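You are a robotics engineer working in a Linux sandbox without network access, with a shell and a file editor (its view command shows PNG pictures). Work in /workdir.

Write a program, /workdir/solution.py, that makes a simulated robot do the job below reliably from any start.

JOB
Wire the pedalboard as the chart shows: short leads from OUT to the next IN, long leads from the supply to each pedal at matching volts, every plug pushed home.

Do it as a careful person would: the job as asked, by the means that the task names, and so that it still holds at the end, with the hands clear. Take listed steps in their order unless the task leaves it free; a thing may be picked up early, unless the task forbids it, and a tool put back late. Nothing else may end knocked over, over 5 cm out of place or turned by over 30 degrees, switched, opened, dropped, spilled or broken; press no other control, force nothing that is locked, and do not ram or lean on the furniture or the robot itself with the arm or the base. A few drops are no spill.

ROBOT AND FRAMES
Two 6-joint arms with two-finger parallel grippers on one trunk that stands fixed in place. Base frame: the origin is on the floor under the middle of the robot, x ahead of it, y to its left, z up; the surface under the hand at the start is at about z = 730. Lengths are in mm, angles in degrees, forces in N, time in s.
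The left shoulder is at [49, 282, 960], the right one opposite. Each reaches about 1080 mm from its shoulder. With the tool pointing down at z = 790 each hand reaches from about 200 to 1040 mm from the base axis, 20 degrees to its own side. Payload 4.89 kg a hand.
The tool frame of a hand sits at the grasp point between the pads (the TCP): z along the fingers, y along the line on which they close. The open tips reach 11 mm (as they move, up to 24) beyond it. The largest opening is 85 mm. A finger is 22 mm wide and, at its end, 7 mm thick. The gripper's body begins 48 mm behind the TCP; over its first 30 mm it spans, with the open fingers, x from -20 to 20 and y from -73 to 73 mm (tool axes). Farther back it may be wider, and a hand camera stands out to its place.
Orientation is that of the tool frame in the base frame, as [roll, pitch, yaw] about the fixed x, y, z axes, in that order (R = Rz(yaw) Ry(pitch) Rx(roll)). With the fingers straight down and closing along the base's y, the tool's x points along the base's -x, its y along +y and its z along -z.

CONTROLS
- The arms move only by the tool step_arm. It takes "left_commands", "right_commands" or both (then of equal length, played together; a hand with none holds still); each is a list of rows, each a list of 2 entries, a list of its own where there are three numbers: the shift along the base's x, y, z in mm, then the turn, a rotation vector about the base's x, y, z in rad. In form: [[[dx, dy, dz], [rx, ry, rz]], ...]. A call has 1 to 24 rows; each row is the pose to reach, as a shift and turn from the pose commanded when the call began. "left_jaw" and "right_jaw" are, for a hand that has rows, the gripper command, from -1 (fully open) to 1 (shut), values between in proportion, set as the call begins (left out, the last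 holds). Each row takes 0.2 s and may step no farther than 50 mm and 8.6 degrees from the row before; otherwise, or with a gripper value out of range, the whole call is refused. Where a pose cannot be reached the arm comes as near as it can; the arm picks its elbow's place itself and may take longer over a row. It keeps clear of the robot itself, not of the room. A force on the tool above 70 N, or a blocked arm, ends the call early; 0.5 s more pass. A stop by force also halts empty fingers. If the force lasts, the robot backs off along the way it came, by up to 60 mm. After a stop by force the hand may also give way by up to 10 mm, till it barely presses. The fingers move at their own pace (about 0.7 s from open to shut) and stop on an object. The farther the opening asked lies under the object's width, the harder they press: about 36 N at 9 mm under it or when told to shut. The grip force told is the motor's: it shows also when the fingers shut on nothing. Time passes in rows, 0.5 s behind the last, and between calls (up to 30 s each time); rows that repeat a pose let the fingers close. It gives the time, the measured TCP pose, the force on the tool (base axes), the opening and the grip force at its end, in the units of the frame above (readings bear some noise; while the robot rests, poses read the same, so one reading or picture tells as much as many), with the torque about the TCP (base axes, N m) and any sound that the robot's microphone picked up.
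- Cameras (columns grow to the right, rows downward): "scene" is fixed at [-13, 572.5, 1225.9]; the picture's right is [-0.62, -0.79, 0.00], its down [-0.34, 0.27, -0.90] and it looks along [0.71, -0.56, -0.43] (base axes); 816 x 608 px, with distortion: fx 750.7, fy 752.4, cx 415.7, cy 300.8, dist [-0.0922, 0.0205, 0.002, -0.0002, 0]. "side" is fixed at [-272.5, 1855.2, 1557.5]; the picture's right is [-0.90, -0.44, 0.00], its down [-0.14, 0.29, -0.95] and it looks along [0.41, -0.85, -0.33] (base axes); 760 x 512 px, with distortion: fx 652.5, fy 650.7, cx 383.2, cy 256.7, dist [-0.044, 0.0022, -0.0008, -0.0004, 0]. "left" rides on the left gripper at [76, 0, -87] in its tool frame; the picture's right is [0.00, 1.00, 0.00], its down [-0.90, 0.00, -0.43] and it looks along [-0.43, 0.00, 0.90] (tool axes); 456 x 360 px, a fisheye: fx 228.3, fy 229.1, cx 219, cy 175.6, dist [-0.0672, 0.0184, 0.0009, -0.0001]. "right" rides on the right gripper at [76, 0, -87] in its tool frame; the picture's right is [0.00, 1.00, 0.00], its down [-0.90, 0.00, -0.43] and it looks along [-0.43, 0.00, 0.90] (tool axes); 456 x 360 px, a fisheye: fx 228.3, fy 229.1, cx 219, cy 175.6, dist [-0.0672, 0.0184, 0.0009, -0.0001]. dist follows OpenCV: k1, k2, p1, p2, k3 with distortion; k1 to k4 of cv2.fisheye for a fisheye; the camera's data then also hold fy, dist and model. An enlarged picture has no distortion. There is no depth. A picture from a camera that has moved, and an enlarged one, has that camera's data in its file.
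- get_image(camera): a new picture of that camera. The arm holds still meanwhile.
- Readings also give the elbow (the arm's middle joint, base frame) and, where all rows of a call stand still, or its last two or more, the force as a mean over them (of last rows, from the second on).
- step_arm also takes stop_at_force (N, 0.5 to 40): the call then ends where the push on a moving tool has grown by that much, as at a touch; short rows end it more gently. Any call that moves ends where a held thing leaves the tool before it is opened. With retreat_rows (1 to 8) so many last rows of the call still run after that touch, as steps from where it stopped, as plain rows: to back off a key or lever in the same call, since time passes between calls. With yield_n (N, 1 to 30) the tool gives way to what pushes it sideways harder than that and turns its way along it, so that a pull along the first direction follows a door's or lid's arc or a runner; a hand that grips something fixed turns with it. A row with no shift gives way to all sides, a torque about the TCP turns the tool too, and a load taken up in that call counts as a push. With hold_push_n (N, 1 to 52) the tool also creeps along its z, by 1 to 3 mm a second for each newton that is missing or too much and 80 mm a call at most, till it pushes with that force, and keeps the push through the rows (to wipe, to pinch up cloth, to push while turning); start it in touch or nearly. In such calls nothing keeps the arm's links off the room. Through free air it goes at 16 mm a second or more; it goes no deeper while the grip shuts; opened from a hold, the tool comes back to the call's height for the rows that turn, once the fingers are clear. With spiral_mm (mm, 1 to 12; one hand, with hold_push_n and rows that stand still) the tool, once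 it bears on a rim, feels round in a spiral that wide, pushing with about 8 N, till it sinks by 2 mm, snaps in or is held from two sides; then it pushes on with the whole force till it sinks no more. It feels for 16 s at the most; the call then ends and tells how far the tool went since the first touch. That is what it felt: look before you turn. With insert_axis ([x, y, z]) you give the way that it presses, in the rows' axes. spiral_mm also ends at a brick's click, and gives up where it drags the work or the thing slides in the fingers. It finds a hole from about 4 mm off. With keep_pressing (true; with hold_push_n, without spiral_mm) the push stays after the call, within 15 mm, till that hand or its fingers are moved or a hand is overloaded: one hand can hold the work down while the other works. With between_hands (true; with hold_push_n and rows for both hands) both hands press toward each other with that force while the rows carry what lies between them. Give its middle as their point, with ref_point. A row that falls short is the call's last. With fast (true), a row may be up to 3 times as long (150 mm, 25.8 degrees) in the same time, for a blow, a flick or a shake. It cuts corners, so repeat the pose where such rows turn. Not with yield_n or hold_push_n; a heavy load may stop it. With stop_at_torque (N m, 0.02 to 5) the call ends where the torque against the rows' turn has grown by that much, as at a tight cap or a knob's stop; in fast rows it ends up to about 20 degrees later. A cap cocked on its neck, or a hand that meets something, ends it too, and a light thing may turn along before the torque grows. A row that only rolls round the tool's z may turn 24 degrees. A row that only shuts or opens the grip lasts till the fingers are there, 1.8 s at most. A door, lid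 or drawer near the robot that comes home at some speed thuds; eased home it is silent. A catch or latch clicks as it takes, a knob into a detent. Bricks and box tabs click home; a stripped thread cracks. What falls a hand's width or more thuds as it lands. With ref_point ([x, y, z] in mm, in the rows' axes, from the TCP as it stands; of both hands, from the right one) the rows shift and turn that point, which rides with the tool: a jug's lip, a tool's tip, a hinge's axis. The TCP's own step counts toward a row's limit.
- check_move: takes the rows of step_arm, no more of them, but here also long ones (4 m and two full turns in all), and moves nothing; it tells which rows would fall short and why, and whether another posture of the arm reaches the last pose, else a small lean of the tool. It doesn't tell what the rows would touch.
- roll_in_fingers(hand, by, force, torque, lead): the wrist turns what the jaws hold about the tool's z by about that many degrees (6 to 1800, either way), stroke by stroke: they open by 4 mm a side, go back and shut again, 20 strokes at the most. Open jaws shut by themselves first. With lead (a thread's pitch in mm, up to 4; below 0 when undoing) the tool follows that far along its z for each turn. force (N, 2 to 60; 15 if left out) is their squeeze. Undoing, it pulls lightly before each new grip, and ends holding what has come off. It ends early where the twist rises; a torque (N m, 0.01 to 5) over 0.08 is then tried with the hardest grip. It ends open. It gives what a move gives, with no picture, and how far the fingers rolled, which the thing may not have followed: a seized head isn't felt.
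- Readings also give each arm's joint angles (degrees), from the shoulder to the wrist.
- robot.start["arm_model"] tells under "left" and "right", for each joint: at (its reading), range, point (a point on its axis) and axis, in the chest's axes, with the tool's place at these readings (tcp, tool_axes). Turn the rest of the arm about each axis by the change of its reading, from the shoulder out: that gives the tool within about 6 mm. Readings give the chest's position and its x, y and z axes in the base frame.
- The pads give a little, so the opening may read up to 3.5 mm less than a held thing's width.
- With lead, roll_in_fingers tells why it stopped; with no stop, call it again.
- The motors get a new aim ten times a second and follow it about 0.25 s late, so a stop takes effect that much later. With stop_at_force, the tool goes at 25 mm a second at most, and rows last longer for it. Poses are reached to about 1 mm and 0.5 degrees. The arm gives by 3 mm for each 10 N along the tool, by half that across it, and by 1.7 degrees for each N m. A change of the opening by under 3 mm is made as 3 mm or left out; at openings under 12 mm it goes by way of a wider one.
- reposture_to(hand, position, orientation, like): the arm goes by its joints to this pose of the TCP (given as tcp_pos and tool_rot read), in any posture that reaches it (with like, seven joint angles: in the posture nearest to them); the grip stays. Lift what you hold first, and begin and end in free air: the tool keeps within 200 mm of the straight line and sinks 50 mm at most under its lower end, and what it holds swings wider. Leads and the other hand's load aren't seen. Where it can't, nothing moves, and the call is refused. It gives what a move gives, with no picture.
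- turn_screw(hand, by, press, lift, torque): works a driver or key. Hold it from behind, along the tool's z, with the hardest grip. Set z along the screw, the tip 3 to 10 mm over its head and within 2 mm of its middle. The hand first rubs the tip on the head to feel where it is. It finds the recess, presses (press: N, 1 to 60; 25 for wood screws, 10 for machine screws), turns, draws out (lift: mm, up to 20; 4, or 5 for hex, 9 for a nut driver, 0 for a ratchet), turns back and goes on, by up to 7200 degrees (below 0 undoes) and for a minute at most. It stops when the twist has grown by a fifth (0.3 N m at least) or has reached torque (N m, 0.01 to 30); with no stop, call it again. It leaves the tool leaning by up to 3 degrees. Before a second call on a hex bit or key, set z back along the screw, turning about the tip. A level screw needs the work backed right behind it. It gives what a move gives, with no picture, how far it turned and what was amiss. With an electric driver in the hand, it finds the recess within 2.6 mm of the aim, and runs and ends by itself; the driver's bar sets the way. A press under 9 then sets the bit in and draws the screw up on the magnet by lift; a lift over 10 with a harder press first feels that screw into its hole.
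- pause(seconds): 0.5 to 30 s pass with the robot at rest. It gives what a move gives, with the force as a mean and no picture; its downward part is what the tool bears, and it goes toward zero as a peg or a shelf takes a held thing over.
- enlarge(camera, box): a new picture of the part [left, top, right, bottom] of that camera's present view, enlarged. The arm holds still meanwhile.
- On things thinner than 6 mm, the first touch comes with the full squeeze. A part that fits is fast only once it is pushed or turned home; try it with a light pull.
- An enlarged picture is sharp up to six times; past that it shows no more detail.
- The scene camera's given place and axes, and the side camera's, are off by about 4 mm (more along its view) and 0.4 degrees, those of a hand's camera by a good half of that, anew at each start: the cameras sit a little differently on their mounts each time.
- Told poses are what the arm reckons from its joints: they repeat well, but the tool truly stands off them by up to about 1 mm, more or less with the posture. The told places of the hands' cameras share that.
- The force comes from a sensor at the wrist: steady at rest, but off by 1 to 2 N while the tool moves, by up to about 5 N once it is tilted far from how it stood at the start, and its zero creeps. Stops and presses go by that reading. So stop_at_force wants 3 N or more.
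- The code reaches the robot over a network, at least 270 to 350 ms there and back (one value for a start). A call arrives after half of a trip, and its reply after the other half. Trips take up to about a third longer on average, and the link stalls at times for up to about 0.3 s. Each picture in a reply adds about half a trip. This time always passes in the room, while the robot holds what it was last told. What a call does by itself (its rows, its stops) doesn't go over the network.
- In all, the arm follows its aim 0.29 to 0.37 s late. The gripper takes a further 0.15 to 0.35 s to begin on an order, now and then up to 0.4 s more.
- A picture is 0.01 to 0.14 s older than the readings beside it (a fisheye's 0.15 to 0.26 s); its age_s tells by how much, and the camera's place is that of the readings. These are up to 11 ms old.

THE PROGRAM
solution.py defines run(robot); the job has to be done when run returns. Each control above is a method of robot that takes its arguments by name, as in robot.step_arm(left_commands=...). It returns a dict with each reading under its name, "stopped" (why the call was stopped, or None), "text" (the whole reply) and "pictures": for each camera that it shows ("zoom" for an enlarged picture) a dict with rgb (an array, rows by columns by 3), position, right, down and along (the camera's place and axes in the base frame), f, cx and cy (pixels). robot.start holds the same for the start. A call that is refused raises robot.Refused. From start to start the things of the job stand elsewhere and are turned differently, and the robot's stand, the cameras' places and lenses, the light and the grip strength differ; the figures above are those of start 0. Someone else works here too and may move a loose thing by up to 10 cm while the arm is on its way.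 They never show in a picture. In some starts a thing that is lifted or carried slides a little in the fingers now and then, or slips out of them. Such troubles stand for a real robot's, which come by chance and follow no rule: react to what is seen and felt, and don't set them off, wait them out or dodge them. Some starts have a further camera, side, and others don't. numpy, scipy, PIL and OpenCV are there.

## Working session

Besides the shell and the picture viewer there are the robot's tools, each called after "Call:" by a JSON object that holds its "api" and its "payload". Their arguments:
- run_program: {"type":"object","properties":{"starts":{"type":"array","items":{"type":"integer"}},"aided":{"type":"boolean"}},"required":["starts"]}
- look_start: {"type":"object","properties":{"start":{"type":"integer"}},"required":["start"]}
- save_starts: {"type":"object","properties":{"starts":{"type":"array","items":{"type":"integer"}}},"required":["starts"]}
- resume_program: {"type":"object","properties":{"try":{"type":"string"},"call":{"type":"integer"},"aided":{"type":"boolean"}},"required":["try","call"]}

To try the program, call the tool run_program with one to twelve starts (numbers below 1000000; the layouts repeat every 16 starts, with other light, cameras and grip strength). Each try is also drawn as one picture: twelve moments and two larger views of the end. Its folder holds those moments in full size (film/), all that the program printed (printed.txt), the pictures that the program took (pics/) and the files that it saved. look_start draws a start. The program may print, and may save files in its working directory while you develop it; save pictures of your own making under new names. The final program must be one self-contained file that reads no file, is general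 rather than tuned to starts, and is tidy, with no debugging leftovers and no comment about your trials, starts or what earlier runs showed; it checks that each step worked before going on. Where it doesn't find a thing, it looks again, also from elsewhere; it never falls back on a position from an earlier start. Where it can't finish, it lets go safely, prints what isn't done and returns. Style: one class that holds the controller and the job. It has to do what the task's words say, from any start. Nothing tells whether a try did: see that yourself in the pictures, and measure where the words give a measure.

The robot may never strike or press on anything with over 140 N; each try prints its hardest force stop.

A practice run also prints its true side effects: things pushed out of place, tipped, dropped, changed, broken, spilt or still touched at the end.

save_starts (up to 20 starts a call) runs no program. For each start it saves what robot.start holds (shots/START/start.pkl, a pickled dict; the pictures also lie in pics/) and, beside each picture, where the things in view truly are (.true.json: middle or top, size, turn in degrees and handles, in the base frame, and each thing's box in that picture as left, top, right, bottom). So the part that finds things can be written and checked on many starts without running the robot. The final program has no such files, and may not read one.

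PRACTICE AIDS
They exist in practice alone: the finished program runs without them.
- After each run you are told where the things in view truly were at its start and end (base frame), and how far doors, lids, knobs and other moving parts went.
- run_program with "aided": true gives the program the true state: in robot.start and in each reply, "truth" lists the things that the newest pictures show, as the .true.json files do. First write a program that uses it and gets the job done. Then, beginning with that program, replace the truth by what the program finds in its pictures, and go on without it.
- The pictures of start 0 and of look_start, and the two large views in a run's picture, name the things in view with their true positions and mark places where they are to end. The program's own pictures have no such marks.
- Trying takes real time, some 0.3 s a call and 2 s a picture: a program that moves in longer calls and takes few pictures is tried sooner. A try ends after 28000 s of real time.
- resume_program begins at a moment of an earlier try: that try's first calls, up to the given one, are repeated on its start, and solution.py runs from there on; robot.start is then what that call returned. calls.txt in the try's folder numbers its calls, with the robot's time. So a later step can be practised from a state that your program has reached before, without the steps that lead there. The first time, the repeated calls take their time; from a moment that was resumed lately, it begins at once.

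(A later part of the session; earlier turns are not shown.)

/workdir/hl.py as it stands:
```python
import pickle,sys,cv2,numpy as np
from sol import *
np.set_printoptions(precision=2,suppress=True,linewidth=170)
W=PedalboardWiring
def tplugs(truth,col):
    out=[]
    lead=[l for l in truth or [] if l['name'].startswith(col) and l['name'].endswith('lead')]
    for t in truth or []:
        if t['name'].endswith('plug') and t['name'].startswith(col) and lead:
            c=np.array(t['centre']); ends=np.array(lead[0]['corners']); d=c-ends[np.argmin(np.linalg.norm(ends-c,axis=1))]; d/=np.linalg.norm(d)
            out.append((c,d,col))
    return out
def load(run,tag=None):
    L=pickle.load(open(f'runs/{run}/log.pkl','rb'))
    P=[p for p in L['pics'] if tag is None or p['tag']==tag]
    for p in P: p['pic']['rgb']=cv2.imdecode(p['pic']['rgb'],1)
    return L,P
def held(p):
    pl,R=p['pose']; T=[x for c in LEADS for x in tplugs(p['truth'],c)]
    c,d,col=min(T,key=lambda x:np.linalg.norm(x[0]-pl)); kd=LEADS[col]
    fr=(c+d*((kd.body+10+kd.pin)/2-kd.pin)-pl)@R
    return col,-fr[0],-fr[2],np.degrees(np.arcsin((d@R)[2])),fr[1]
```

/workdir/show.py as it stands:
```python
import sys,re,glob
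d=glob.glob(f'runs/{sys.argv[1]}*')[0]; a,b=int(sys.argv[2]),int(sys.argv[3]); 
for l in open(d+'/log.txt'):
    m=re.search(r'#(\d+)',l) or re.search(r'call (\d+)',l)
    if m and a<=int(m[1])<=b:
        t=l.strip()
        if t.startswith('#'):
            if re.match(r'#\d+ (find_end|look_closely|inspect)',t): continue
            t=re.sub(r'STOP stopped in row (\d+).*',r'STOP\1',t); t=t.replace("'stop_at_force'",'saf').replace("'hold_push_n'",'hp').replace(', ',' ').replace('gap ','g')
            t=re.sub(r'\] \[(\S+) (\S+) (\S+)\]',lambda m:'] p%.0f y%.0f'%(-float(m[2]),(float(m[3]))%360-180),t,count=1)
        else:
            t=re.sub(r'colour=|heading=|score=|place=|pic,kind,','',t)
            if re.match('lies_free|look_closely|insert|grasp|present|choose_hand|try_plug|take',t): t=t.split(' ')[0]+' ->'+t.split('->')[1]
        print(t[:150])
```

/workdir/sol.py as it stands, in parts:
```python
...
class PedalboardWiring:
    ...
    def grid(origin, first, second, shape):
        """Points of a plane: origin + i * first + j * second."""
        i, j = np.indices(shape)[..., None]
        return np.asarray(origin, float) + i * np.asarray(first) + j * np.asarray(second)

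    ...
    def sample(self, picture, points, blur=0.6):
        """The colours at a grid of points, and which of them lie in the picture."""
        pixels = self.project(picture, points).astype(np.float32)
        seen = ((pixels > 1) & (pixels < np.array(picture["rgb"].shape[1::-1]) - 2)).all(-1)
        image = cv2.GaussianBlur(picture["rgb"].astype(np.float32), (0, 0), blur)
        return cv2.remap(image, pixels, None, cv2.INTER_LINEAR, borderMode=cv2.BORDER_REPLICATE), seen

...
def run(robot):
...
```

Call:
{"api": "run_program", "payload": {"starts": [54,55,56,57,58,59,60,61,62,63,66,69], "aided": true}}

```text
start 54: the program ran to its end; ended at 746 s after 373 calls; force stops 0; side effects: none; picture: runs/016_start54/film.png
truly, at the start (base frame, mm): red patch lead middle [634.0, 235.0, 733.0]; red patch plug middle [637.0, 353.0, 737.0], turned 97.0 degrees; red patch plug middle [645.0, 117.0, 737.0], turned 103.0 degrees; purple patch lead middle [624.0, -145.0, 733.0]; purple patch plug middle [616.0, -28.0, 737.0], turned 101.0 degrees; purple patch plug middle [627.0, -263.0, 737.0], turned 100.0 degrees; black power lead middle [612.0, 116.0, 732.0]; black power plug middle [569.0, 358.0, 736.0], turned 93.0 degrees; black power plug middle [654.0, -126.0, 736.0], turned 86.0 degrees; white power lead middle [523.0, -87.0, 732.0]; white power plug middle [543.0, 158.0, 736.0], turned 82.0 degrees; white power plug middle [503.0, -332.0, 736.0], turned 80.0 degrees; yellow power lead middle [484.0, 77.0, 732.0]; yellow power plug middle [525.0, 319.0, 736.0], turned 80.0 degrees; yellow power plug middle [442.0, -165.0, 736.0], turned 98.0 degrees; wiring chart middle [906.0, 30.0, 863.0], turned -90.0 degrees
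truly, at the end (base frame, mm): red patch lead middle [598.0, 152.0, 762.0]; red patch plug middle [670.0, 181.0, 771.0], turned 164.0 degrees; red patch plug middle [670.0, 123.0, 771.0], turned -24.0 degrees; purple patch lead middle [598.0, 34.0, 764.0]; purple patch plug middle [670.0, 61.0, 771.0], turned -154.0 degrees; purple patch plug middle [670.0, 3.0, 771.0], turned -7.0 degrees; black power lead middle [543.0, -18.0, 747.0]; black power plug middle [662.0, 92.0, 771.0], turned -85.0 degrees; black power plug middle [662.0, -126.0, 771.0], turned -80.0 degrees; white power lead middle [580.0, 24.0, 760.0]; white power plug middle [662.0, 212.0, 771.0], turned -88.0 degrees; white power plug middle [662.0, -162.0, 771.0], turned 31.0 degrees; yellow power lead middle [539.0, -115.0, 747.0]; yellow power plug middle [662.0, -28.0, 771.0], turned -171.0 degrees; yellow power plug middle [662.0, -198.0, 771.0], turned -62.0 degrees

start 55: the program ran to its end; ended at 857 s after 420 calls; force stops 0; side effects: none; picture: runs/016_start55/film.png
truly, at the start (base frame, mm): red patch lead middle [690.0, 227.0, 734.0]; red patch plug middle [726.0, 340.0, 737.0], turned 67.0 degrees; red patch plug middle [650.0, 116.0, 737.0], turned 70.0 degrees; purple patch lead middle [696.0, -181.0, 735.0]; purple patch plug middle [654.0, -71.0, 737.0], turned 111.0 degrees; purple patch plug middle [733.0, -293.0, 737.0], turned 124.0 degrees; black power lead middle [696.0, -44.0, 732.0]; black power plug middle [715.0, 200.0, 736.0], turned 78.0 degrees; black power plug middle [675.0, -288.0, 736.0], turned 89.0 degrees; white power lead middle [676.0, 151.0, 733.0]; white power plug middle [651.0, 394.0, 736.0], turned 74.0 degrees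; white power plug middle [713.0, -91.0, 736.0], turned 103.0 degrees; yellow power lead middle [512.0, -61.0, 732.0]; yellow power plug middle [554.0, 181.0, 736.0], turned 79.0 degrees; yellow power plug middle [470.0, -303.0, 736.0], turned 98.0 degrees
truly, at the end (base frame, mm): red patch lead middle [648.0, 152.0, 761.0]; red patch plug middle [720.0, 181.0, 771.0], turned 143.0 degrees; red patch plug middle [720.0, 123.0, 771.0], turned 1.0 degrees; purple patch lead middle [648.0, 34.0, 764.0]; purple patch plug middle [720.0, 61.0, 771.0], turned 148.0 degrees; purple patch plug middle [720.0, 3.0, 771.0], turned 15.0 degrees; black power lead middle [648.0, 26.0, 749.0]; black power plug middle [712.0, 212.0, 771.0], turned 90.0 degrees; black power plug middle [712.0, -162.0, 771.0], turned -53.0 degrees; white power lead middle [620.0, 21.0, 751.0]; white power plug middle [712.0, 92.0, 771.0], turned 22.0 degrees; white power plug middle [712.0, -126.0, 771.0], turned 5.0 degrees; yellow power lead middle [588.0, -116.0, 748.0]; yellow power plug middle [712.0, -28.0, 771.0], turned 155.0 degrees; yellow power plug middle [712.0, -198.0, 771.0], turned -7.0 degrees

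start 56: the program ran to its end; ended at 793 s after 411 calls; force stops 0; side effects: none; picture: runs/016_start56/film.png
truly, at the start (base frame, mm): red patch lead middle [684.0, 198.0, 733.0]; red patch plug middle [706.0, 314.0, 737.0], turned 85.0 degrees; red patch plug middle [663.0, 82.0, 737.0], turned 84.0 degrees; purple patch lead middle [659.0, -120.0, 733.0]; purple patch plug middle [641.0, -4.0, 737.0], turned 103.0 degrees; purple patch plug middle [675.0, -237.0, 737.0], turned 105.0 degrees; black power lead middle [626.0, 16.0, 732.0]; black power plug middle [628.0, 262.0, 736.0], turned 88.0 degrees; black power plug middle [623.0, -229.0, 736.0], turned 82.0 degrees; white power lead middle [598.0, 150.0, 732.0]; white power plug middle [596.0, 396.0, 736.0], turned 89.0 degrees; white power plug middle [600.0, -96.0, 736.0], turned 83.0 degrees; yellow power lead middle [579.0, -58.0, 732.0]; yellow power plug middle [536.0, 184.0, 736.0], turned 101.0 degrees; yellow power plug middle [623.0, -300.0, 736.0], turned 116.0 degrees; wiring chart middle [951.0, 20.0, 863.0], turned -90.0 degrees
truly, at the end (base frame, mm): red patch lead middle [648.0, 153.0, 761.0]; red patch plug middle [720.0, 181.0, 771.0], turned -134.0 degrees; red patch plug middle [720.0, 123.0, 771.0], turned 43.0 degrees; purple patch lead middle [648.0, 32.0, 763.0]; purple patch plug middle [720.0, 61.0, 771.0], turned -112.0 degrees; purple patch plug middle [720.0, 3.0, 771.0], turned 26.0 degrees; black power lead middle [593.0, -18.0, 746.0]; black power plug middle [712.0, 92.0, 771.0], turned -153.0 degrees; black power plug middle [712.0, -126.0, 771.0], turned 8.0 degrees; white power lead middle [633.0, 26.0, 752.0]; white power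 plug middle [712.0, 212.0, 771.0], turned -171.0 degrees; white power plug middle [712.0, -162.0, 771.0], turned 0.0 degrees; yellow power lead middle [588.0, -112.0, 748.0]; yellow power plug middle [712.0, -28.0, 771.0], turned -159.0 degrees; yellow power plug middle [712.0, -198.0, 771.0], turned -25.0 degrees

start 57: the program ran to its end; ended at 664 s after 343 calls; force stops 0; side effects: none; picture: runs/016_start57/film.png
truly, at the start (base frame, mm): red patch lead middle [737.0, 156.0, 733.0]; red patch plug middle [735.0, 274.0, 737.0], turned 97.0 degrees; red patch plug middle [740.0, 38.0, 737.0], turned 96.0 degrees; purple patch lead middle [706.0, -233.0, 733.0]; purple patch plug middle [695.0, -115.0, 737.0], turned 100.0 degrees; purple patch plug middle [716.0, -350.0, 737.0], turned 102.0 degrees; black power lead middle [637.0, 24.0, 733.0]; black power plug middle [591.0, 264.0, 736.0], turned 134.0 degrees; black power plug middle [682.0, -218.0, 736.0], turned 93.0 degrees; white power lead middle [654.0, 93.0, 732.0]; white power plug middle [683.0, 334.0, 736.0], turned 94.0 degrees; white power plug middle [612.0, -142.0, 736.0], turned 53.0 degrees; yellow power lead middle [554.0, -28.0, 732.0]; yellow power plug middle [558.0, 218.0, 736.0], turned 89.0 degrees; yellow power plug middle [551.0, -273.0, 736.0], turned 107.0 degrees
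truly, at the end (base frame, mm): red patch lead middle [698.0, 102.0, 762.0]; red patch plug middle [770.0, 131.0, 771.0], turned 149.0 degrees; red patch plug middle [770.0, 73.0, 771.0], turned 37.0 degrees; purple patch lead middle [698.0, -17.0, 764.0]; purple patch plug middle [770.0, 11.0, 771.0], turned -130.0 degrees; purple patch plug middle [770.0, -47.0, 771.0], turned -7.0 degrees; black power lead middle [682.0, -25.0, 756.0]; black power plug middle [762.0, 162.0, 771.0], turned 163.0 degrees; black power plug middle [762.0, -212.0, 771.0], turned -15.0 degrees; white power lead middle [646.0, -60.0, 746.0]; white power plug middle [762.0, 42.0, 771.0], turned 176.0 degrees; white power plug middle [762.0, -176.0, 771.0], turned 0.0 degrees; yellow power lead middle [638.0, -166.0, 748.0]; yellow power plug middle [762.0, -78.0, 771.0], turned -179.0 degrees; yellow power plug middle [762.0, -248.0, 771.0], turned 33.0 degrees

start 58: the program ran to its end; ended at 812 s after 431 calls; force stops 0; side effects: none; picture: runs/016_start58/film.png
truly, at the start (base frame, mm): red patch lead middle [685.0, 84.0, 733.0]; red patch plug middle [670.0, 201.0, 737.0], turned 102.0 degrees; red patch plug middle [704.0, -32.0, 737.0], turned 102.0 degrees; purple patch lead middle [671.0, -119.0, 733.0]; purple patch plug middle [655.0, -2.0, 737.0], turned 103.0 degrees; purple patch plug middle [687.0, -236.0, 737.0], turned 104.0 degrees; black power lead middle [621.0, -108.0, 732.0]; black power plug middle [625.0, 137.0, 736.0], turned 86.0 degrees; black power plug middle [616.0, -354.0, 736.0], turned 83.0 degrees; white power lead middle [667.0, 106.0, 732.0]; white power plug middle [636.0, 349.0, 736.0], turned 101.0 degrees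; white power plug middle [706.0, -134.0, 736.0], turned 87.0 degrees; yellow power lead middle [574.0, 10.0, 732.0]; yellow power plug middle [558.0, 256.0, 736.0], turned 93.0 degrees; yellow power plug middle [590.0, -235.0, 736.0], turned 112.0 degrees
truly, at the end (base frame, mm): red patch lead middle [648.0, 152.0, 762.0]; red patch plug middle [720.0, 181.0, 771.0], turned 173.0 degrees; red patch plug middle [720.0, 123.0, 771.0], turned 11.0 degrees; purple patch lead middle [648.0, 33.0, 764.0]; purple patch plug middle [720.0, 61.0, 771.0], turned -144.0 degrees; purple patch plug middle [720.0, 3.0, 771.0], turned 1.0 degrees; black power lead middle [590.0, -126.0, 747.0]; black power plug middle [712.0, -28.0, 771.0], turned 102.0 degrees; black power plug middle [712.0, -198.0, 771.0], turned -2.0 degrees; white power lead middle [594.0, -15.0, 746.0]; white power plug middle [712.0, 92.0, 771.0], turned 126.0 degrees; white power plug middle [712.0, -126.0, 771.0], turned 110.0 degrees; yellow power lead middle [631.0, 23.0, 759.0]; yellow power plug middle [712.0, 212.0, 771.0], turned -174.0 degrees; yellow power plug middle [712.0, -162.0, 771.0], turned 21.0 degrees

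start 59: the program ran to its end; ended at 800 s after 389 calls; force stops 0; side effects: none; picture: runs/016_start59/film.png
truly, at the start (base frame, mm): red patch lead middle [750.0, 210.0, 733.0]; red patch plug middle [782.0, 324.0, 737.0], turned 80.0 degrees; red patch plug middle [719.0, 96.0, 737.0], turned 79.0 degrees; purple patch lead middle [733.0, -145.0, 733.0]; purple patch plug middle [724.0, -27.0, 737.0], turned 99.0 degrees; purple patch plug middle [741.0, -263.0, 737.0], turned 100.0 degrees; black power lead middle [682.0, 106.0, 732.0]; black power plug middle [697.0, 352.0, 736.0], turned 83.0 degrees; black power plug middle [667.0, -139.0, 736.0], turned 81.0 degrees; white power lead middle [643.0, -33.0, 732.0]; white power plug middle [650.0, 213.0, 736.0], turned 85.0 degrees; white power plug middle [635.0, -278.0, 736.0], turned 83.0 degrees; yellow power lead middle [606.0, 106.0, 732.0]; yellow power plug middle [602.0, 352.0, 736.0], turned 90.0 degrees; yellow power plug middle [611.0, -140.0, 736.0], turned 109.0 degrees
truly, at the end (base frame, mm): red patch lead middle [698.0, 152.0, 762.0]; red patch plug middle [770.0, 181.0, 771.0], turned 152.0 degrees; red patch plug middle [770.0, 123.0, 771.0], turned -11.0 degrees; purple patch lead middle [698.0, 31.0, 772.0]; purple patch plug middle [770.0, 61.0, 771.0], turned -3.0 degrees; purple patch plug middle [770.0, 3.0, 771.0], turned -156.0 degrees; black power lead middle [644.0, -13.0, 746.0]; black power plug middle [762.0, 92.0, 771.0], turned -159.0 degrees; black power plug middle [762.0, -126.0, 771.0], turned 53.0 degrees; white power lead middle [639.0, -120.0, 747.0]; white power plug middle [762.0, -28.0, 771.0], turned 178.0 degrees; white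 power plug middle [762.0, -198.0, 771.0], turned 12.0 degrees; yellow power lead middle [680.0, 24.0, 759.0]; yellow power plug middle [762.0, 212.0, 771.0], turned 160.0 degrees; yellow power plug middle [762.0, -162.0, 771.0], turned -20.0 degrees

start 60: the program ran to its end; ended at 786 s after 394 calls; force stops 0; side effects: none; picture: runs/016_start60/film.png
truly, at the start (base frame, mm): red patch lead middle [701.0, 233.0, 733.0]; red patch plug middle [691.0, 351.0, 737.0], turned 100.0 degrees; red patch plug middle [711.0, 116.0, 737.0], turned 99.0 degrees; purple patch lead middle [678.0, -158.0, 735.0]; purple patch plug middle [699.0, -42.0, 737.0], turned 80.0 degrees; purple patch plug middle [657.0, -274.0, 737.0], turned 81.0 degrees; black power lead middle [665.0, 24.0, 732.0]; black power plug middle [636.0, 268.0, 736.0], turned 67.0 degrees; black power plug middle [694.0, -220.0, 736.0], turned -174.0 degrees; white power lead middle [580.0, 116.0, 732.0]; white power plug middle [574.0, 359.0, 736.0], turned 91.0 degrees; white power plug middle [586.0, -127.0, 736.0], turned 82.0 degrees; yellow power lead middle [580.0, 45.0, 733.0]; yellow power plug middle [596.0, 290.0, 736.0], turned -2.0 degrees; yellow power plug middle [557.0, -199.0, 736.0], turned 115.0 degrees
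truly, at the end (base frame, mm): red patch lead middle [648.0, 152.0, 762.0]; red patch plug middle [720.0, 181.0, 771.0], turned -173.0 degrees; red patch plug middle [720.0, 123.0, 771.0], turned 7.0 degrees; purple patch lead middle [648.0, 34.0, 764.0]; purple patch plug middle [720.0, 61.0, 771.0], turned -119.0 degrees; purple patch plug middle [720.0, 3.0, 771.0], turned 29.0 degrees; black power lead middle [593.0, -106.0, 746.0]; black power plug middle [712.0, -28.0, 771.0], turned -90.0 degrees; black power plug middle [712.0, -198.0, 771.0], turned -156.0 degrees; white power lead middle [593.0, -11.0, 747.0]; white power plug middle [712.0, 92.0, 771.0], turned 154.0 degrees; white power plug middle [712.0, -126.0, 771.0], turned -50.0 degrees; yellow power lead middle [632.0, 25.0, 756.0]; yellow power plug middle [712.0, 212.0, 771.0], turned -140.0 degrees; yellow power plug middle [712.0, -162.0, 771.0], turned 3.0 degrees

start 61: the program ran to its end; ended at 1807 s after 916 calls; force stops 0; side effects: none; picture: runs/016_start61/film.png
truly, at the start (base frame, mm): red patch lead middle [687.0, 141.0, 733.0]; red patch plug middle [676.0, 259.0, 737.0], turned 173.0 degrees; red patch plug middle [698.0, 24.0, 740.0], turned -2.0 degrees; purple patch lead middle [657.0, -75.0, 733.0]; purple patch plug middle [631.0, 40.0, 737.0], turned 108.0 degrees; purple patch plug middle [684.0, -190.0, 737.0], turned 110.0 degrees; black power lead middle [684.0, -64.0, 732.0]; black power plug middle [622.0, 173.0, 736.0], turned 104.0 degrees; black power plug middle [749.0, -301.0, 736.0], turned 104.0 degrees; white power lead middle [710.0, -72.0, 733.0]; white power plug middle [693.0, 173.0, 738.0], turned 2.0 degrees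; white power plug middle [700.0, -315.0, 736.0], turned 128.0 degrees; yellow power lead middle [556.0, 52.0, 732.0]; yellow power plug middle [562.0, 298.0, 736.0], turned 88.0 degrees; yellow power plug middle [550.0, -193.0, 736.0], turned 107.0 degrees; wiring chart middle [951.0, 20.0, 863.0], turned -90.0 degrees
truly, at the end (base frame, mm): red patch lead middle [648.0, 150.0, 764.0]; red patch plug middle [720.0, 181.0, 771.0], turned 137.0 degrees; red patch plug middle [720.0, 123.0, 771.0], turned 70.0 degrees; purple patch lead middle [648.0, 35.0, 761.0]; purple patch plug middle [720.0, 61.0, 771.0], turned -158.0 degrees; purple patch plug middle [720.0, 3.0, 771.0], turned -55.0 degrees; black power lead middle [599.0, -6.0, 748.0]; black power plug middle [712.0, 92.0, 771.0], turned -170.0 degrees; black power plug middle [712.0, -126.0, 771.0], turned -95.0 degrees; white power lead middle [638.0, 28.0, 755.0]; white power plug middle [712.0, 212.0, 771.0], turned 90.0 degrees; white power plug middle [711.0, -162.0, 771.0], turned -15.0 degrees; yellow power lead middle [619.0, -68.0, 750.0]; yellow power plug middle [712.0, -28.0, 771.0], turned -82.0 degrees; yellow power plug middle [712.0, -198.0, 771.0], turned -9.0 degrees

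start 62: the program ran to its end; ended at 1016 s after 518 calls; force stops 0; side effects: none; picture: runs/016_start62/film.png
truly, at the start (base frame, mm): red patch lead middle [677.0, 227.0, 733.0]; red patch plug middle [671.0, 345.0, 737.0], turned 98.0 degrees; red patch plug middle [683.0, 109.0, 737.0], turned 97.0 degrees; purple patch lead middle [694.0, -129.0, 733.0]; purple patch plug middle [685.0, -12.0, 737.0], turned 99.0 degrees; purple patch plug middle [702.0, -247.0, 737.0], turned 101.0 degrees; black power lead middle [633.0, 119.0, 733.0]; black power plug middle [571.0, 357.0, 736.0], turned 16.0 degrees; black power plug middle [701.0, -117.0, 738.0], turned -163.0 degrees; white power lead middle [623.0, -91.0, 732.0]; white power plug middle [635.0, 152.0, 736.0], turned 84.0 degrees; white power plug middle [607.0, -331.0, 736.0], turned 63.0 degrees; yellow power lead middle [577.0, -26.0, 733.0]; yellow power plug middle [512.0, 211.0, 736.0], turned -12.0 degrees; yellow power plug middle [646.0, -261.0, 736.0], turned 116.0 degrees
truly, at the end (base frame, mm): red patch lead middle [648.0, 153.0, 762.0]; red patch plug middle [720.0, 181.0, 771.0], turned 153.0 degrees; red patch plug middle [720.0, 123.0, 771.0], turned 22.0 degrees; purple patch lead middle [647.0, 30.0, 768.0]; purple patch plug middle [720.0, 61.0, 771.0], turned 90.0 degrees; purple patch plug middle [720.0, 3.0, 771.0], turned 90.0 degrees; black power lead middle [595.0, -10.0, 746.0]; black power plug middle [712.0, 92.0, 771.0], turned -178.0 degrees; black power plug middle [712.0, -126.0, 771.0], turned 15.0 degrees; white power lead middle [599.0, -85.0, 747.0]; white power plug middle [712.0, -28.0, 771.0], turned 149.0 degrees; white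 power plug middle [712.0, -198.0, 771.0], turned 19.0 degrees; yellow power lead middle [632.0, 20.0, 760.0]; yellow power plug middle [712.0, 212.0, 771.0], turned -155.0 degrees; yellow power plug middle [712.0, -162.0, 771.0], turned 9.0 degrees

start 63: the program ran to its end; ended at 796 s after 396 calls; force stops 0; side effects: none; picture: runs/016_start63/film.png
truly, at the start (base frame, mm): red patch lead middle [679.0, 306.0, 733.0]; red patch plug middle [726.0, 414.0, 737.0], turned 73.0 degrees; red patch plug middle [635.0, 196.0, 737.0], turned 73.0 degrees; purple patch lead middle [604.0, -113.0, 735.0]; purple patch plug middle [565.0, -2.0, 737.0], turned 111.0 degrees; purple patch plug middle [629.0, -228.0, 737.0], turned 103.0 degrees; black power lead middle [601.0, 32.0, 732.0]; black power plug middle [632.0, 275.0, 736.0], turned 74.0 degrees; black power plug middle [574.0, -212.0, 736.0], turned -87.0 degrees; white power lead middle [635.0, 118.0, 732.0]; white power plug middle [610.0, 362.0, 736.0], turned 97.0 degrees; white power plug middle [661.0, -127.0, 736.0], turned 90.0 degrees; yellow power lead middle [513.0, -105.0, 732.0]; yellow power plug middle [478.0, 138.0, 736.0], turned 97.0 degrees; yellow power plug middle [548.0, -348.0, 736.0], turned 116.0 degrees; wiring chart middle [901.0, 20.0, 863.0], turned -90.0 degrees
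truly, at the end (base frame, mm): red patch lead middle [598.0, 152.0, 762.0]; red patch plug middle [670.0, 181.0, 771.0], turned -147.0 degrees; red patch plug middle [670.0, 123.0, 771.0], turned 17.0 degrees; purple patch lead middle [598.0, 33.0, 763.0]; purple patch plug middle [670.0, 61.0, 771.0], turned 162.0 degrees; purple patch plug middle [670.0, 3.0, 771.0], turned 11.0 degrees; black power lead middle [543.0, -13.0, 747.0]; black power plug middle [662.0, 92.0, 771.0], turned -30.0 degrees; black power plug middle [662.0, -126.0, 771.0], turned 61.0 degrees; white power lead middle [539.0, -114.0, 749.0]; white power plug middle [662.0, -28.0, 771.0], turned -26.0 degrees; white power plug middle [662.0, -198.0, 771.0], turned 75.0 degrees; yellow power lead middle [590.0, 26.0, 752.0]; yellow power plug middle [662.0, 212.0, 771.0], turned -111.0 degrees; yellow power plug middle [662.0, -162.0, 771.0], turned 69.0 degrees

start 66: the program ran to its end; ended at 1189 s after 601 calls; force stops 0; side effects: none; picture: runs/016_start66/film.png
truly, at the start (base frame, mm): red patch lead middle [672.0, 205.0, 735.0]; red patch plug middle [710.0, 317.0, 737.0], turned 59.0 degrees; red patch plug middle [629.0, 95.0, 737.0], turned 67.0 degrees; purple patch lead middle [672.0, -173.0, 733.0]; purple patch plug middle [667.0, -55.0, 737.0], turned 97.0 degrees; purple patch plug middle [675.0, -291.0, 737.0], turned 98.0 degrees; black power lead middle [634.0, -69.0, 733.0]; black power plug middle [689.0, 169.0, 736.0], turned 80.0 degrees; black power plug middle [576.0, -306.0, 736.0], turned 17.0 degrees; white power lead middle [657.0, 145.0, 734.0]; white power plug middle [606.0, 385.0, 736.0], turned 99.0 degrees; white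 power plug middle [708.0, -95.0, 736.0], turned 109.0 degrees; yellow power lead middle [612.0, -23.0, 733.0]; yellow power plug middle [606.0, 223.0, 736.0], turned -84.0 degrees; yellow power plug middle [614.0, -268.0, 736.0], turned 94.0 degrees
truly, at the end (base frame, mm): red patch lead middle [648.0, 152.0, 762.0]; red patch plug middle [720.0, 181.0, 771.0], turned 121.0 degrees; red patch plug middle [720.0, 123.0, 771.0], turned 46.0 degrees; purple patch lead middle [647.0, 33.0, 764.0]; purple patch plug middle [720.0, 61.0, 771.0], turned -130.0 degrees; purple patch plug middle [720.0, 3.0, 771.0], turned -25.0 degrees; black power lead middle [610.0, -73.0, 747.0]; black power plug middle [712.0, -28.0, 770.0], turned 175.0 degrees; black power plug middle [712.0, -198.0, 770.0], turned 10.0 degrees; white power lead middle [614.0, -27.0, 752.0]; white power plug middle [712.0, -126.0, 771.0], turned -15.0 degrees; white power plug middle [712.0, 92.0, 771.0], turned 175.0 degrees; yellow power lead middle [639.0, 19.0, 752.0]; yellow power plug middle [712.0, 212.0, 771.0], turned 176.0 degrees; yellow power plug middle [712.0, -162.0, 771.0], turned -159.0 degrees

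start 69: the program ran to its end; ended at 802 s after 396 calls; force stops 0; side effects: none; picture: runs/016_start69/film.png
truly, at the start (base frame, mm): red patch lead middle [757.0, 217.0, 734.0]; red patch plug middle [741.0, 333.0, 737.0], turned 22.0 degrees; red patch plug middle [775.0, 100.0, 738.0], turned 179.0 degrees; purple patch lead middle [788.0, -152.0, 733.0]; purple patch plug middle [770.0, -35.0, 737.0], turned 104.0 degrees; purple patch plug middle [806.0, -269.0, 737.0], turned 105.0 degrees; black power lead middle [702.0, -84.0, 732.0]; black power plug middle [731.0, 160.0, 736.0], turned -59.0 degrees; black power plug middle [671.0, -327.0, 736.0], turned -81.0 degrees; white power lead middle [656.0, 75.0, 732.0]; white power plug middle [630.0, 319.0, 736.0], turned 97.0 degrees; white power plug middle [682.0, -169.0, 736.0], turned 93.0 degrees; yellow power lead middle [737.0, -11.0, 732.0]; yellow power plug middle [788.0, 230.0, 736.0], turned -99.0 degrees; yellow power plug middle [694.0, -253.0, 736.0], turned -112.0 degrees
truly, at the end (base frame, mm): red patch lead middle [748.0, 153.0, 762.0]; red patch plug middle [820.0, 181.0, 771.0], turned 127.0 degrees; red patch plug middle [820.0, 123.0, 771.0], turned -9.0 degrees; purple patch lead middle [748.0, 33.0, 764.0]; purple patch plug middle [820.0, 61.0, 771.0], turned -132.0 degrees; purple patch plug middle [820.0, 3.0, 771.0], turned 14.0 degrees; black power lead middle [690.0, -123.0, 748.0]; black power plug middle [812.0, -28.0, 771.0], turned 76.0 degrees; black power plug middle [812.0, -198.0, 771.0], turned -20.0 degrees; white power lead middle [730.0, 24.0, 759.0]; white power plug middle [812.0, 212.0, 771.0], turned 107.0 degrees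; white power plug middle [812.0, -162.0, 771.0], turned -16.0 degrees; yellow power lead middle [693.0, -16.0, 746.0]; yellow power plug middle [812.0, 92.0, 771.0], turned 155.0 degrees; yellow power plug middle [812.0, -126.0, 770.0], turned 13.0 degrees
```

```bash
cd /workdir; cp sol.py sol_v3.py; ls runs/016_start61; python3 ov.py 016
```

```text
calls.txt
film
film.png
log.pkl
log.txt
pics
printed.txt
solution.py
016_start54 END real 470 sim 745 boa 
    clear[PW@0] r:DROUT r:CHIN p:CHOUT p:DEIN b:PO9 w:PO12 y:PO18 y:DE18 b:CH9 w:DR12
016_start55 END real 546 sim 857 boa 
    clear[WPWP@0] r:DROUT r:CHIN p:CHOUT p:DEIN w:PO9 b:PO12 y:PO18 y:DE18 w:CH9 b:DR12[NP@354] b:DR12
016_start56 END real 485 sim 793 boa 
    clear r:DROUT[NW@57] r:DROUT r:CHIN p:CHOUT p:DEIN[G@150] p:DEIN[GP@164] p:DEIN b:PO9 w:PO12 y:PO18 y:DE18 b:CH9 w:DR12 AGAINDELAY,IN 0.80@400
016_start57 END real 418 sim 664 boa 
    clear r:DROUT r:CHIN p:CHOUT p:DEIN w:PO9 b:PO12 y:PO18 y:DE18 w:CH9 b:DR12
016_start58 END real 529 sim 812 boa 
    clear[PxPxPxPxP@0] r:DROUT[NxP@110] r:DROUT r:CHIN p:CHOUT p:DEIN w:PO9[NP@232] w:PO9 y:PO12 b:PO18 b:DE18 w:CH9 y:DR12
016_start59 END real 506 sim 800 boa 
    clear[P@0] r:DROUT r:CHIN p:CHOUT[NxP@128] p:CHOUT[NP@137] p:CHOUT p:DEIN b:PO9 y:PO12 w:PO18 w:DE18 b:CH9 y:DR12
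016_start60 END real 534 sim 786 boa 
    clear[PP@0] r:DROUT r:CHIN p:CHOUT p:DEIN w:PO9 y:PO12 b:PO18 b:DE18 w:CH9 y:DR12[NP@328] y:DR12
016_start61 END real 1090 sim 1807 b 
    clear[PWPWPxPxPxPxP@0] r:DROUT[NP@196] r:DROUT r:CHIN[G@239] r:CHIN[GP@253] r:CHIN p:CHOUT p:DEIN b:PO9[NxP@357] b:PO9[NxP@372] b:PO9[NxP@387] b:PO9[NxP@402] b:PO9[NxP@417] b:PO9[NxP@432] b:PO9[NxP@447] b:PO9[NxP@462] w:PO12 y:PO18 y:DE18 b:CH9 w:DR12[G@583] w:DR12[GP@597] w:DR12[G@621] w:DR12[GP@635] w:DR12[G@659] w:DR12[GP@673] w:DR12[G@697] w:DR12[GP@711] MISSINGPOWER,9 V@742 MISSINGDRIVE,12 V@757 b:PO9[NW@757] b:PO9[NSP@770] b:PO9 w:DR12[bIbIL@814] w:DR12 AGAINCHORUS,9 V 2.00@909
016_start62 END real 622 sim 1016 bo 
    clear[PWxPxPxP@0] r:DROUT r:CHIN p:CHOUT[NW@187] p:CHOUT[NP@200] p:CHOUT[NP@217] p:CHOUT(bb) p:DEIN b:PO9 y:PO12 w:PO18 w:DE18[G@370] w:DE18[GP@384] w:DE18 b:CH9 y:DR12 AGAINDRIVE,OUT 0.80@515
016_start63 END real 547 sim 796 boa 
    clear[WPP@0] r:DROUT r:CHIN p:CHOUT p:DEIN b:PO9 y:PO12 w:PO18 w:DE18 b:CH9 y:DR12
016_start66 END real 790 sim 1189 bo 
    clear[PWxPPP@0] r:DROUT r:CHIN[G@158] r:CHIN[GP@172] r:CHIN p:CHOUT[G@224] p:CHOUT[GP@238] p:CHOUT p:DEIN w:PO9 y:PO12(b) b:PO18 b:DE18 w:CH9[NW@432] w:CH9[NSP@455] w:CH9[FSP@482] w:CH9 y:DR12 AGAINPOWER,18 V 0.80@573 AGAINDELAY,18 V 3.60@587
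016_start69 END real 506 sim 802 boa 
    clear[PW@0] r:DROUT r:CHIN p:CHOUT[NxP@138] p:CHOUT[NW@147] p:CHOUT p:DEIN y:PO9 w:PO12 b:PO18 b:DE18 y:CH9 w:DR12
```

```bash
cd /workdir; for s in 58 59 61 62 66 69; do echo == $s; grep -B3 -E "^ *pinch .*-> False" runs/016_start$s/log.txt | grep -E "pinch" | sed -E 's/ +/ /g; s/STOP stopped in row ([0-9]+).*/STOP\1/; s/\[-?1[78][0-9.]+, [-0-9.]+, /[/' | cut -c1-130 | awk '/-> False/{print prev; print} {prev=$0}' | head -8; done
```

```text
== 58
 #77 pinch r [673.7, -41.6, 848.6] [102.5] F [-0.3, -0.3, -0.1] gap 85.3 
 pinch (right,white,[674.3,-41.8],-77.45) -> False #78 
 #86 pinch r [674.4, -39.1, 848.1] [101.5] F [0.2, 0.1, 0.1] gap 84.8 
 pinch (right,white,[674.3,-37.8],-77.97) -> False #87 
 #95 pinch r [674.3, -36.8, 847.5] [101.2] F [-0.2, -0.5, -0.3] gap 85.3 
 pinch (right,white,[674.3,-36.8],-79.01) -> False #96 
 #104 pinch r [674.7, -40.9, 847.9] [102.7] F [0.3, -0.5, -0.2] gap 85.3 
 pinch (right,white,[674.3,-40.8],-77.52) -> False #105 
== 59
 #136 pinch r [726.4, -66.2, 848.0] [-88.1] F [-0.1, -0.6, -0.2] gap 85.1 
 pinch (right,purple,[726.0,-66.2],91.91) -> False #137 
== 61
 #146 pinch r [649.0, -109.3, 848.5] [113.0] F [0.4, 0.1, -0.6] gap 16.1 
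 pinch (right,white,[650.4,-112.9],-67.00) -> False #146 
 #161 pinch r [650.0, -109.6, 848.6] [113.4] F [0.3, 0.0, -0.2] gap 16.1 
 pinch (right,white,[651.4,-113.9],-66.56) -> False #161 
 #176 pinch r [651.2, -110.0, 848.3] [112.7] F [0.7, -0.5, -0.2] gap 16.1 
 pinch (right,white,[652.4,-113.9],-67.16) -> False #176 
 #191 pinch l [598.9, 4.5, 847.9] [109.4] F [-1.0, -0.1, 0.5] gap 16.1 
 pinch (left,white,[597.4,2.1],-71.75) -> False #191 
== 62
 #98 pinch l [663.7, 0.3, 848.1] [104.5] F [0.9, -0.5, -0.9] gap 15.9 
 pinch (left,black,[662.6,-3.1],-75.57) -> False #98 
 #113 pinch l [662.8, -1.0, 848.3] [104.6] F [0.6, 0.0, -0.7] gap 15.9 
 pinch (left,black,[661.6,-6.1],-76.10) -> False #113 
 #128 pinch l [663.0, -1.1, 848.1] [104.4] F [0.1, -0.6, -1.0] gap 15.9 
 pinch (left,black,[661.6,-5.1],-75.09) -> False #128 
== 66
 #89 pinch l [576.2, 83.5, 849.0] [-117.0] F [0.2, -0.2, -0.8] gap 85.2 
 pinch (left,black,[576.0,84.0],62.64) -> False #90 
== 69
 #146 pinch r [773.8, -72.8, 847.8] [99.1] F [0.3, 0.3, 0.0] gap 85.2 
 pinch (right,purple,[774.3,-73.2],-81.15) -> False #147 
```

```bash
cd /workdir; for s in 56 61 62 66; do echo == $s; grep -B4 -E "^ *grasp .*-> None" runs/016_start$s/log.txt | grep -E "grasp" | sed -E 's/ +/ /g; s/STOP stopped in row ([0-9]+).*/STOP\1/; s/\[-?1[78][0-9.]+, [-0-9.]+, /[/; s/colour=|heading=|score=|place=//g' | cut -c1-120 | awk '/-> None/{print p4; print p3; print} {p4=p3; p3=p2; p2=p1; p1=$0}' | head -12; done
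```

```text
== 56
 #161 grasp r [609.9, -85.0, 766.2] [91.8] F [0.0, 0.7, 1.6] gap 22.8 {'stop_at_force': 4} STOP14
 #162 grasp r [609.9, -85.1, 767.1] [91.8] F [0.4, 0.1, -0.1] gap 22.8 
 grasp (right,{purple -88.00 1.02 [609.9,-89.3]}) -> None #164 
 #175 grasp r [609.7, -85.5, 766.4] [91.7] F [0.0, 0.5, 1.3] gap 22.8 {'stop_at_force': 4} STOP13
 #176 grasp r [609.9, -85.5, 767.0] [91.7] F [0.3, 0.5, 0.2] gap 22.8 
 grasp (right,{purple -88.00 1.02 [609.9,-89.3]}) -> None #178 
== 61
 #250 grasp l [618.0, 35.0, 764.2] [95.9] F [-0.9, -0.5, 1.9] gap 23.7 {'stop_at_force': 4} STOP13
 #251 grasp l [617.9, 34.8, 765.1] [95.9] F [-1.0, -0.1, 0.5] gap 23.7 
 grasp (left,{red -84.00 1.04 [618.4,31.1]}) -> None #253 
 #264 grasp l [618.4, 34.4, 763.8] [96.1] F [-1.6, 0.0, 2.5] gap 22.8 {'stop_at_force': 4} STOP13
 #265 grasp l [618.3, 34.5, 765.1] [96.1] F [-1.3, -0.4, 1.0] gap 22.8 
 grasp (left,{red -84.00 1.03 [618.4,31.1]}) -> None #267 
 #594 grasp l [571.2, 252.1, 756.4] [-108.1] F [-1.5, -0.1, 0.6] gap 21.6 {'stop_at_force': 4} 
 #595 grasp l [571.2, 252.1, 756.4] [-108.1] F [-1.5, -0.2, 0.5] gap 16.8 
 grasp (left,{white 72.00 0.90 [573.4,258.1]}) -> None #597 
 #608 grasp l [571.0, 253.4, 755.6] [-107.8] F [-1.6, -0.3, 0.4] gap 20.7 {'stop_at_force': 4} 
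 #609 grasp l [571.0, 253.4, 755.7] [-107.8] F [-1.8, -0.5, 0.7] gap 16.8 
 grasp (left,{white 72.00 0.90 [572.4,259.1]}) -> None #611 
== 62
 #381 grasp l [547.8, 160.7, 766.6] [-128.1] F [0.3, 0.2, 0.7] gap 21.2 {'stop_at_force': 4} STOP13
 #382 grasp l [547.7, 160.6, 767.6] [-128.1] F [0.6, 0.2, 0.0] gap 21.2 
 grasp (left,{white 52.00 0.99 [550.6,165.9]}) -> None #384 
 #395 grasp l [547.7, 161.6, 766.3] [-128.0] F [0.0, -0.3, 0.6] gap 21.5 {'stop_at_force': 4} STOP13
 #396 grasp l [547.8, 161.6, 767.2] [-128.0] F [0.2, -0.5, -0.4] gap 21.5 
 grasp (left,{white 52.00 0.99 [550.6,166.9]}) -> None #398 
== 66
 #169 grasp l [532.4, 88.1, 765.8] [46.1] F [-0.2, -0.8, 0.1] gap 23.2 {'stop_at_force': 4} STOP14
 #170 grasp l [532.4, 87.9, 766.7] [46.1] F [-0.2, -0.6, -0.7] gap 23.2 
 grasp (left,{red -134.00 1.03 [529.0,85.0]}) -> None #172 
 #183 grasp l [532.0, 87.6, 765.8] [47.8] F [0.1, -0.5, 0.5] gap 23.2 {'stop_at_force': 4} STOP13
 #184 grasp l [532.1, 87.8, 766.8] [47.8] F [0.0, -0.7, -1.3] gap 23.2 
 grasp (left,{red -132.00 1.03 [529.0,85.0]}) -> None #186 
 #235 grasp l [565.2, -98.6, 767.2] [-49.8] F [0.2, -0.6, 0.7] gap 22.8 {'stop_at_force': 4} STOP14
 #236 grasp l [565.1, -98.5, 767.5] [-49.8] F [-0.4, -0.5, 0.5] gap 22.8 
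 grasp (left,{purple 130.00 1.02 [562.0,-95.0]}) -> None #238 
 #249 grasp l [565.9, -99.5, 765.3] [-52.1] F [0.3, -0.6, -1.6] gap 22.8 {'stop_at_force': 4} STOP14
 #250 grasp l [565.8, -99.3, 766.4] [-52.1] F [0.1, -0.5, -1.6] gap 22.8 
 grasp (left,{purple 128.00 1.03 [563.0,-95.0]}) -> None #252 
```

```bash
cd /workdir; cat > crop.py <<'E'
# top-view crops of close pictures: crop.py run:call:x:y ...
from hl import *
import glob
w=W.__new__(W); ims=[]; cache={}
for a in sys.argv[1:]:
    r,n,x,y=a.split(':'); run=glob.glob(f'runs/{r}*')[0][5:]; n=int(n); x=float(x); y=float(y)
    if run not in cache: cache[run]=pickle.load(open(f'runs/{run}/log.pkl','rb'))
    L=cache[run]; p=[p for p in L['pics'] if p['n']<=n][-1]; pic=dict(p['pic'],rgb=cv2.imdecode(p['pic']['rgb'],1))
    c=0.4; pts=w.grid([x+72,y+72,L['table']+6.5],[-c,0,0],[0,-c,0],(360,360))
    im=np.clip(w.sample(pic,pts)[0],0,255).astype(np.uint8)[...,::-1].copy()
    cv2.drawMarker(im,(180,180),(0,255,0),0,10); cv2.putText(im,f"{run[-2:]} #{p['n']} {p['tag']}",(5,18),0,0.55,(0,255,0),2); ims.append(im)
    for t in p['truth'] or []:
        if t['name'].endswith('plug') and np.hypot(t['centre'][0]-x,t['centre'][1]-y)<30: print(a,t['name'],t['centre'],t['yaw'],t['tilt'],t['foot_top_z'])
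while len(ims)%4: ims.append(ims[0]*0)
cv2.imwrite('v/a.png',np.vstack([np.hstack(ims[i:i+4]) for i in range(0,len(ims),4)]))
E
python3 crop.py 016_start56:161:609.9:-85 016_start61:250:618:35 016_start61:594:571.2:252.1 016_start62:381:547.8:160.7 016_start66:169:532.4:88.1 016_start66:235:565.2:-98.6 016_start58:78:674.3:-41.8 016_start61:146:649:-109.3 016_start61:191:598.9:4.5 016_start62:98:663.7:0.3 016_start66:90:576:84 016_start61:372:640:-200
```

```text
016_start56:161:609.9:-85 purple patch plug [610.0, -99.0, 737.0] 32.0 90 [730.0, 744.0]
016_start56:161:609.9:-85 white power plug [595.0, -90.0, 736.0] 73.0 90 [730.0, 742.0]
016_start61:250:618:35 red patch plug [620.0, 22.0, 737.0] 87.0 90 [730.0, 744.0]
016_start61:594:571.2:252.1 white power plug [574.0, 257.0, 738.0] 160.0 90 [730.0, 747.0]
016_start62:381:547.8:160.7 white power plug [550.0, 166.0, 737.0] 51.0 86 [729.0, 744.0]
016_start62:381:547.8:160.7 yellow power plug [526.0, 178.0, 736.0] -93.0 90 [730.0, 742.0]
016_start66:169:532.4:88.1 red patch plug [523.0, 78.0, 737.0] 47.0 87 [728.0, 746.0]
016_start66:169:532.4:88.1 black power plug [539.0, 112.0, 736.0] 115.0 90 [730.0, 742.0]
016_start66:235:565.2:-98.6 purple patch plug [557.0, -88.0, 737.0] 162.0 90 [730.0, 744.0]
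016_start66:235:565.2:-98.6 white power plug [578.0, -76.0, 739.0] -80.0 86 [729.0, 749.0]
016_start62:98:663.7:0.3 purple patch plug [685.0, -12.0, 737.0] 100.0 90 [730.0, 744.0]
016_start66:90:576:84 red patch plug [585.0, 104.0, 737.0] 64.0 87 [728.0, 746.0]
```

View /workdir/v/a.png

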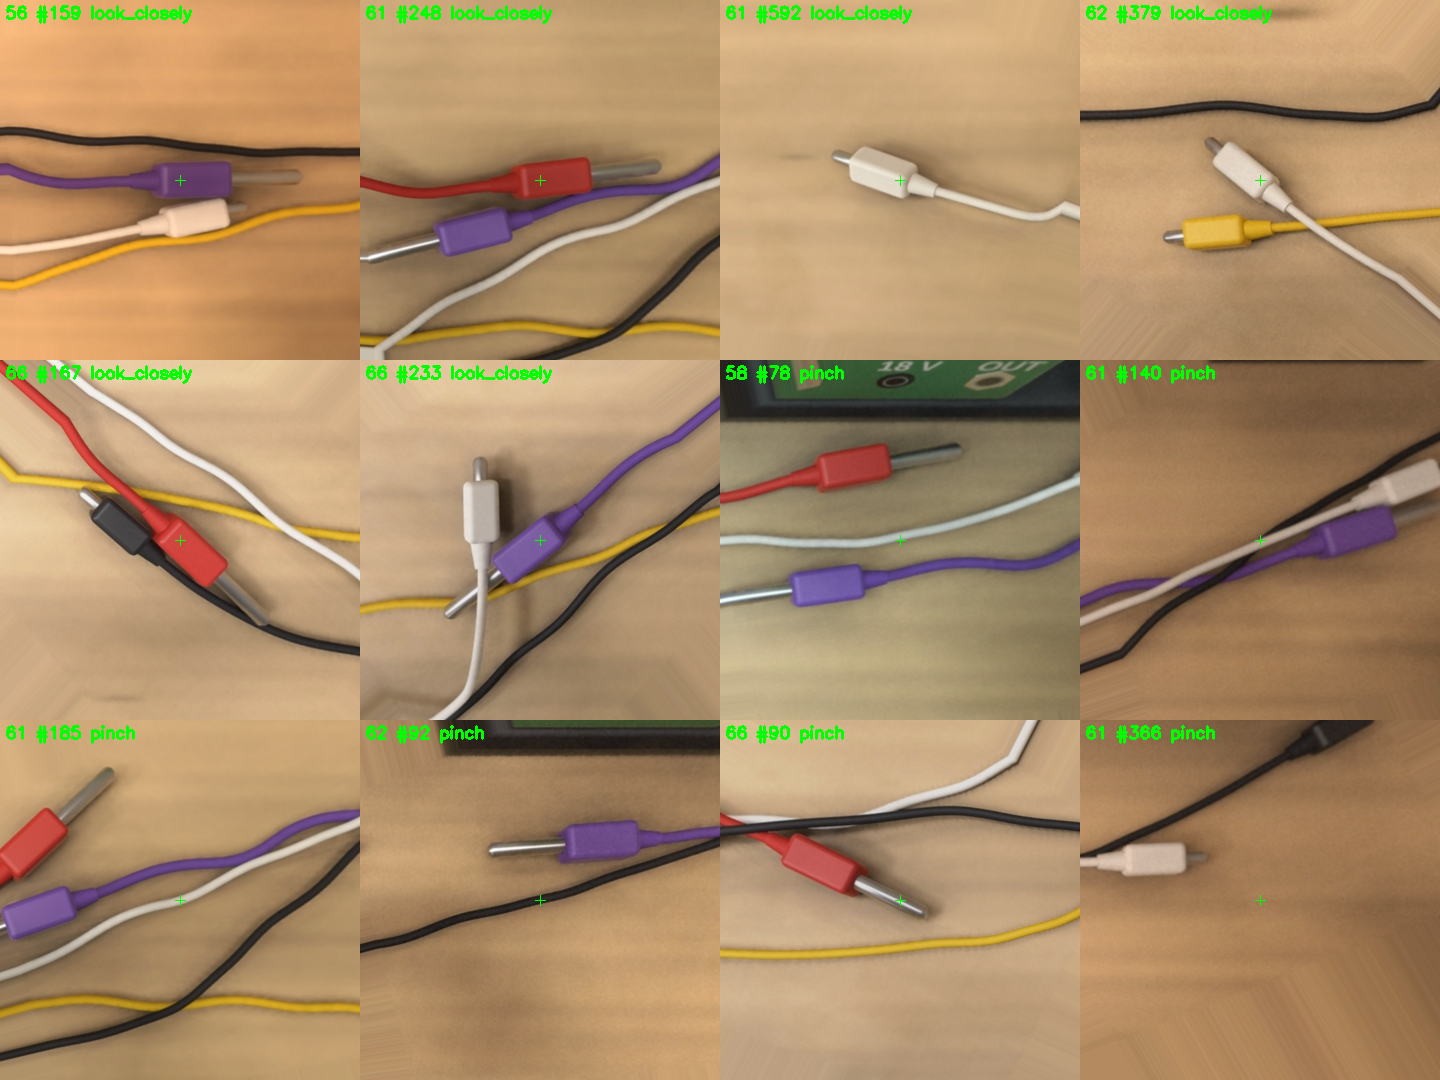

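```bash
cd /workdir; for a in "62 93 96" "61 141 144" "61 186 189" "61 367 370" "61 382 385"; do set -- $a; python3 show.py 016_start$1 $2 $3 | grep "pinch" | cut -c1-110; echo; done; python3 top.py 016_start61 57 196 357 583 757 814
```

```text
#93 pinch l [663.3 -0.0 819.7] p0 y-76 F [0.5 0.2 0.3] g15.9
#94 pinch l [663.6 0.3 758.9] p0 y-76 F [0.1 -0.8 0.0] g15.9 {saf: 4} STOP14
#95 pinch l [663.6 0.3 758.8] p0 y-76 F [-0.1 -0.7 -0.2] g15.9
#96 pinch l [663.6 0.3 758.9] p0 y-76 F [0.0 -0.7 -0.2] g0.0

#141 pinch r [648.2 -110.4 819.7] p-0 y-67 F [0.3 -0.5 0.7] g16.1
#142 pinch r [648.7 -109.4 762.8] p-0 y-67 F [0.6 -0.1 -0.1] g16.1 {saf: 4} STOP14
#143 pinch r [648.9 -109.3 763.5] p-0 y-67 F [0.6 0.2 -0.2] g16.1
#144 pinch r [648.8 -109.3 763.5] p-0 y-67 F [0.7 0.1 0.0] g0.0

#186 pinch l [598.7 4.4 819.6] p-0 y-71 F [-0.9 -0.4 0.9] g16.1
#187 pinch l [599.0 4.2 758.5] p-0 y-71 F [-1.6 -0.1 2.1] g16.1 {saf: 4} STOP14
#188 pinch l [599.0 4.2 758.7] p-0 y-71 F [-1.3 -0.4 0.9] g16.1
#189 pinch l [599.0 4.2 758.7] p-0 y-71 F [-0.8 -0.3 0.5] g0.0

#367 pinch r [675.0 -169.9 819.5] p0 y-62 F [-0.5 -0.5 0.8] g15.6
#368 pinch r [674.9 -169.9 766.1] p0 y-62 F [-0.4 -0.4 2.1] g15.6 {saf: 4} STOP13
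#369 pinch r [674.9 -169.8 766.2] p-0 y-62 F [-0.5 -0.1 1.3] g15.6
#370 pinch r [674.8 -169.9 766.2] p0 y-62 F [-0.1 0.0 0.8] g0.0

#382 pinch r [674.1 -169.0 819.9] p-0 y-63 F [-0.4 -0.8 1.0] g15.6
#383 pinch r [674.1 -168.8 766.7] p-0 y-63 F [-0.6 -0.3 1.4] g15.6 {saf: 4} STOP13
#384 pinch r [674.1 -168.8 766.7] p-0 y-63 F [-0.8 -0.4 1.1] g15.6
#385 pinch r [674.1 -168.8 766.7] p-0 y-63 F [-0.5 -0.5 0.9] g0.0
```

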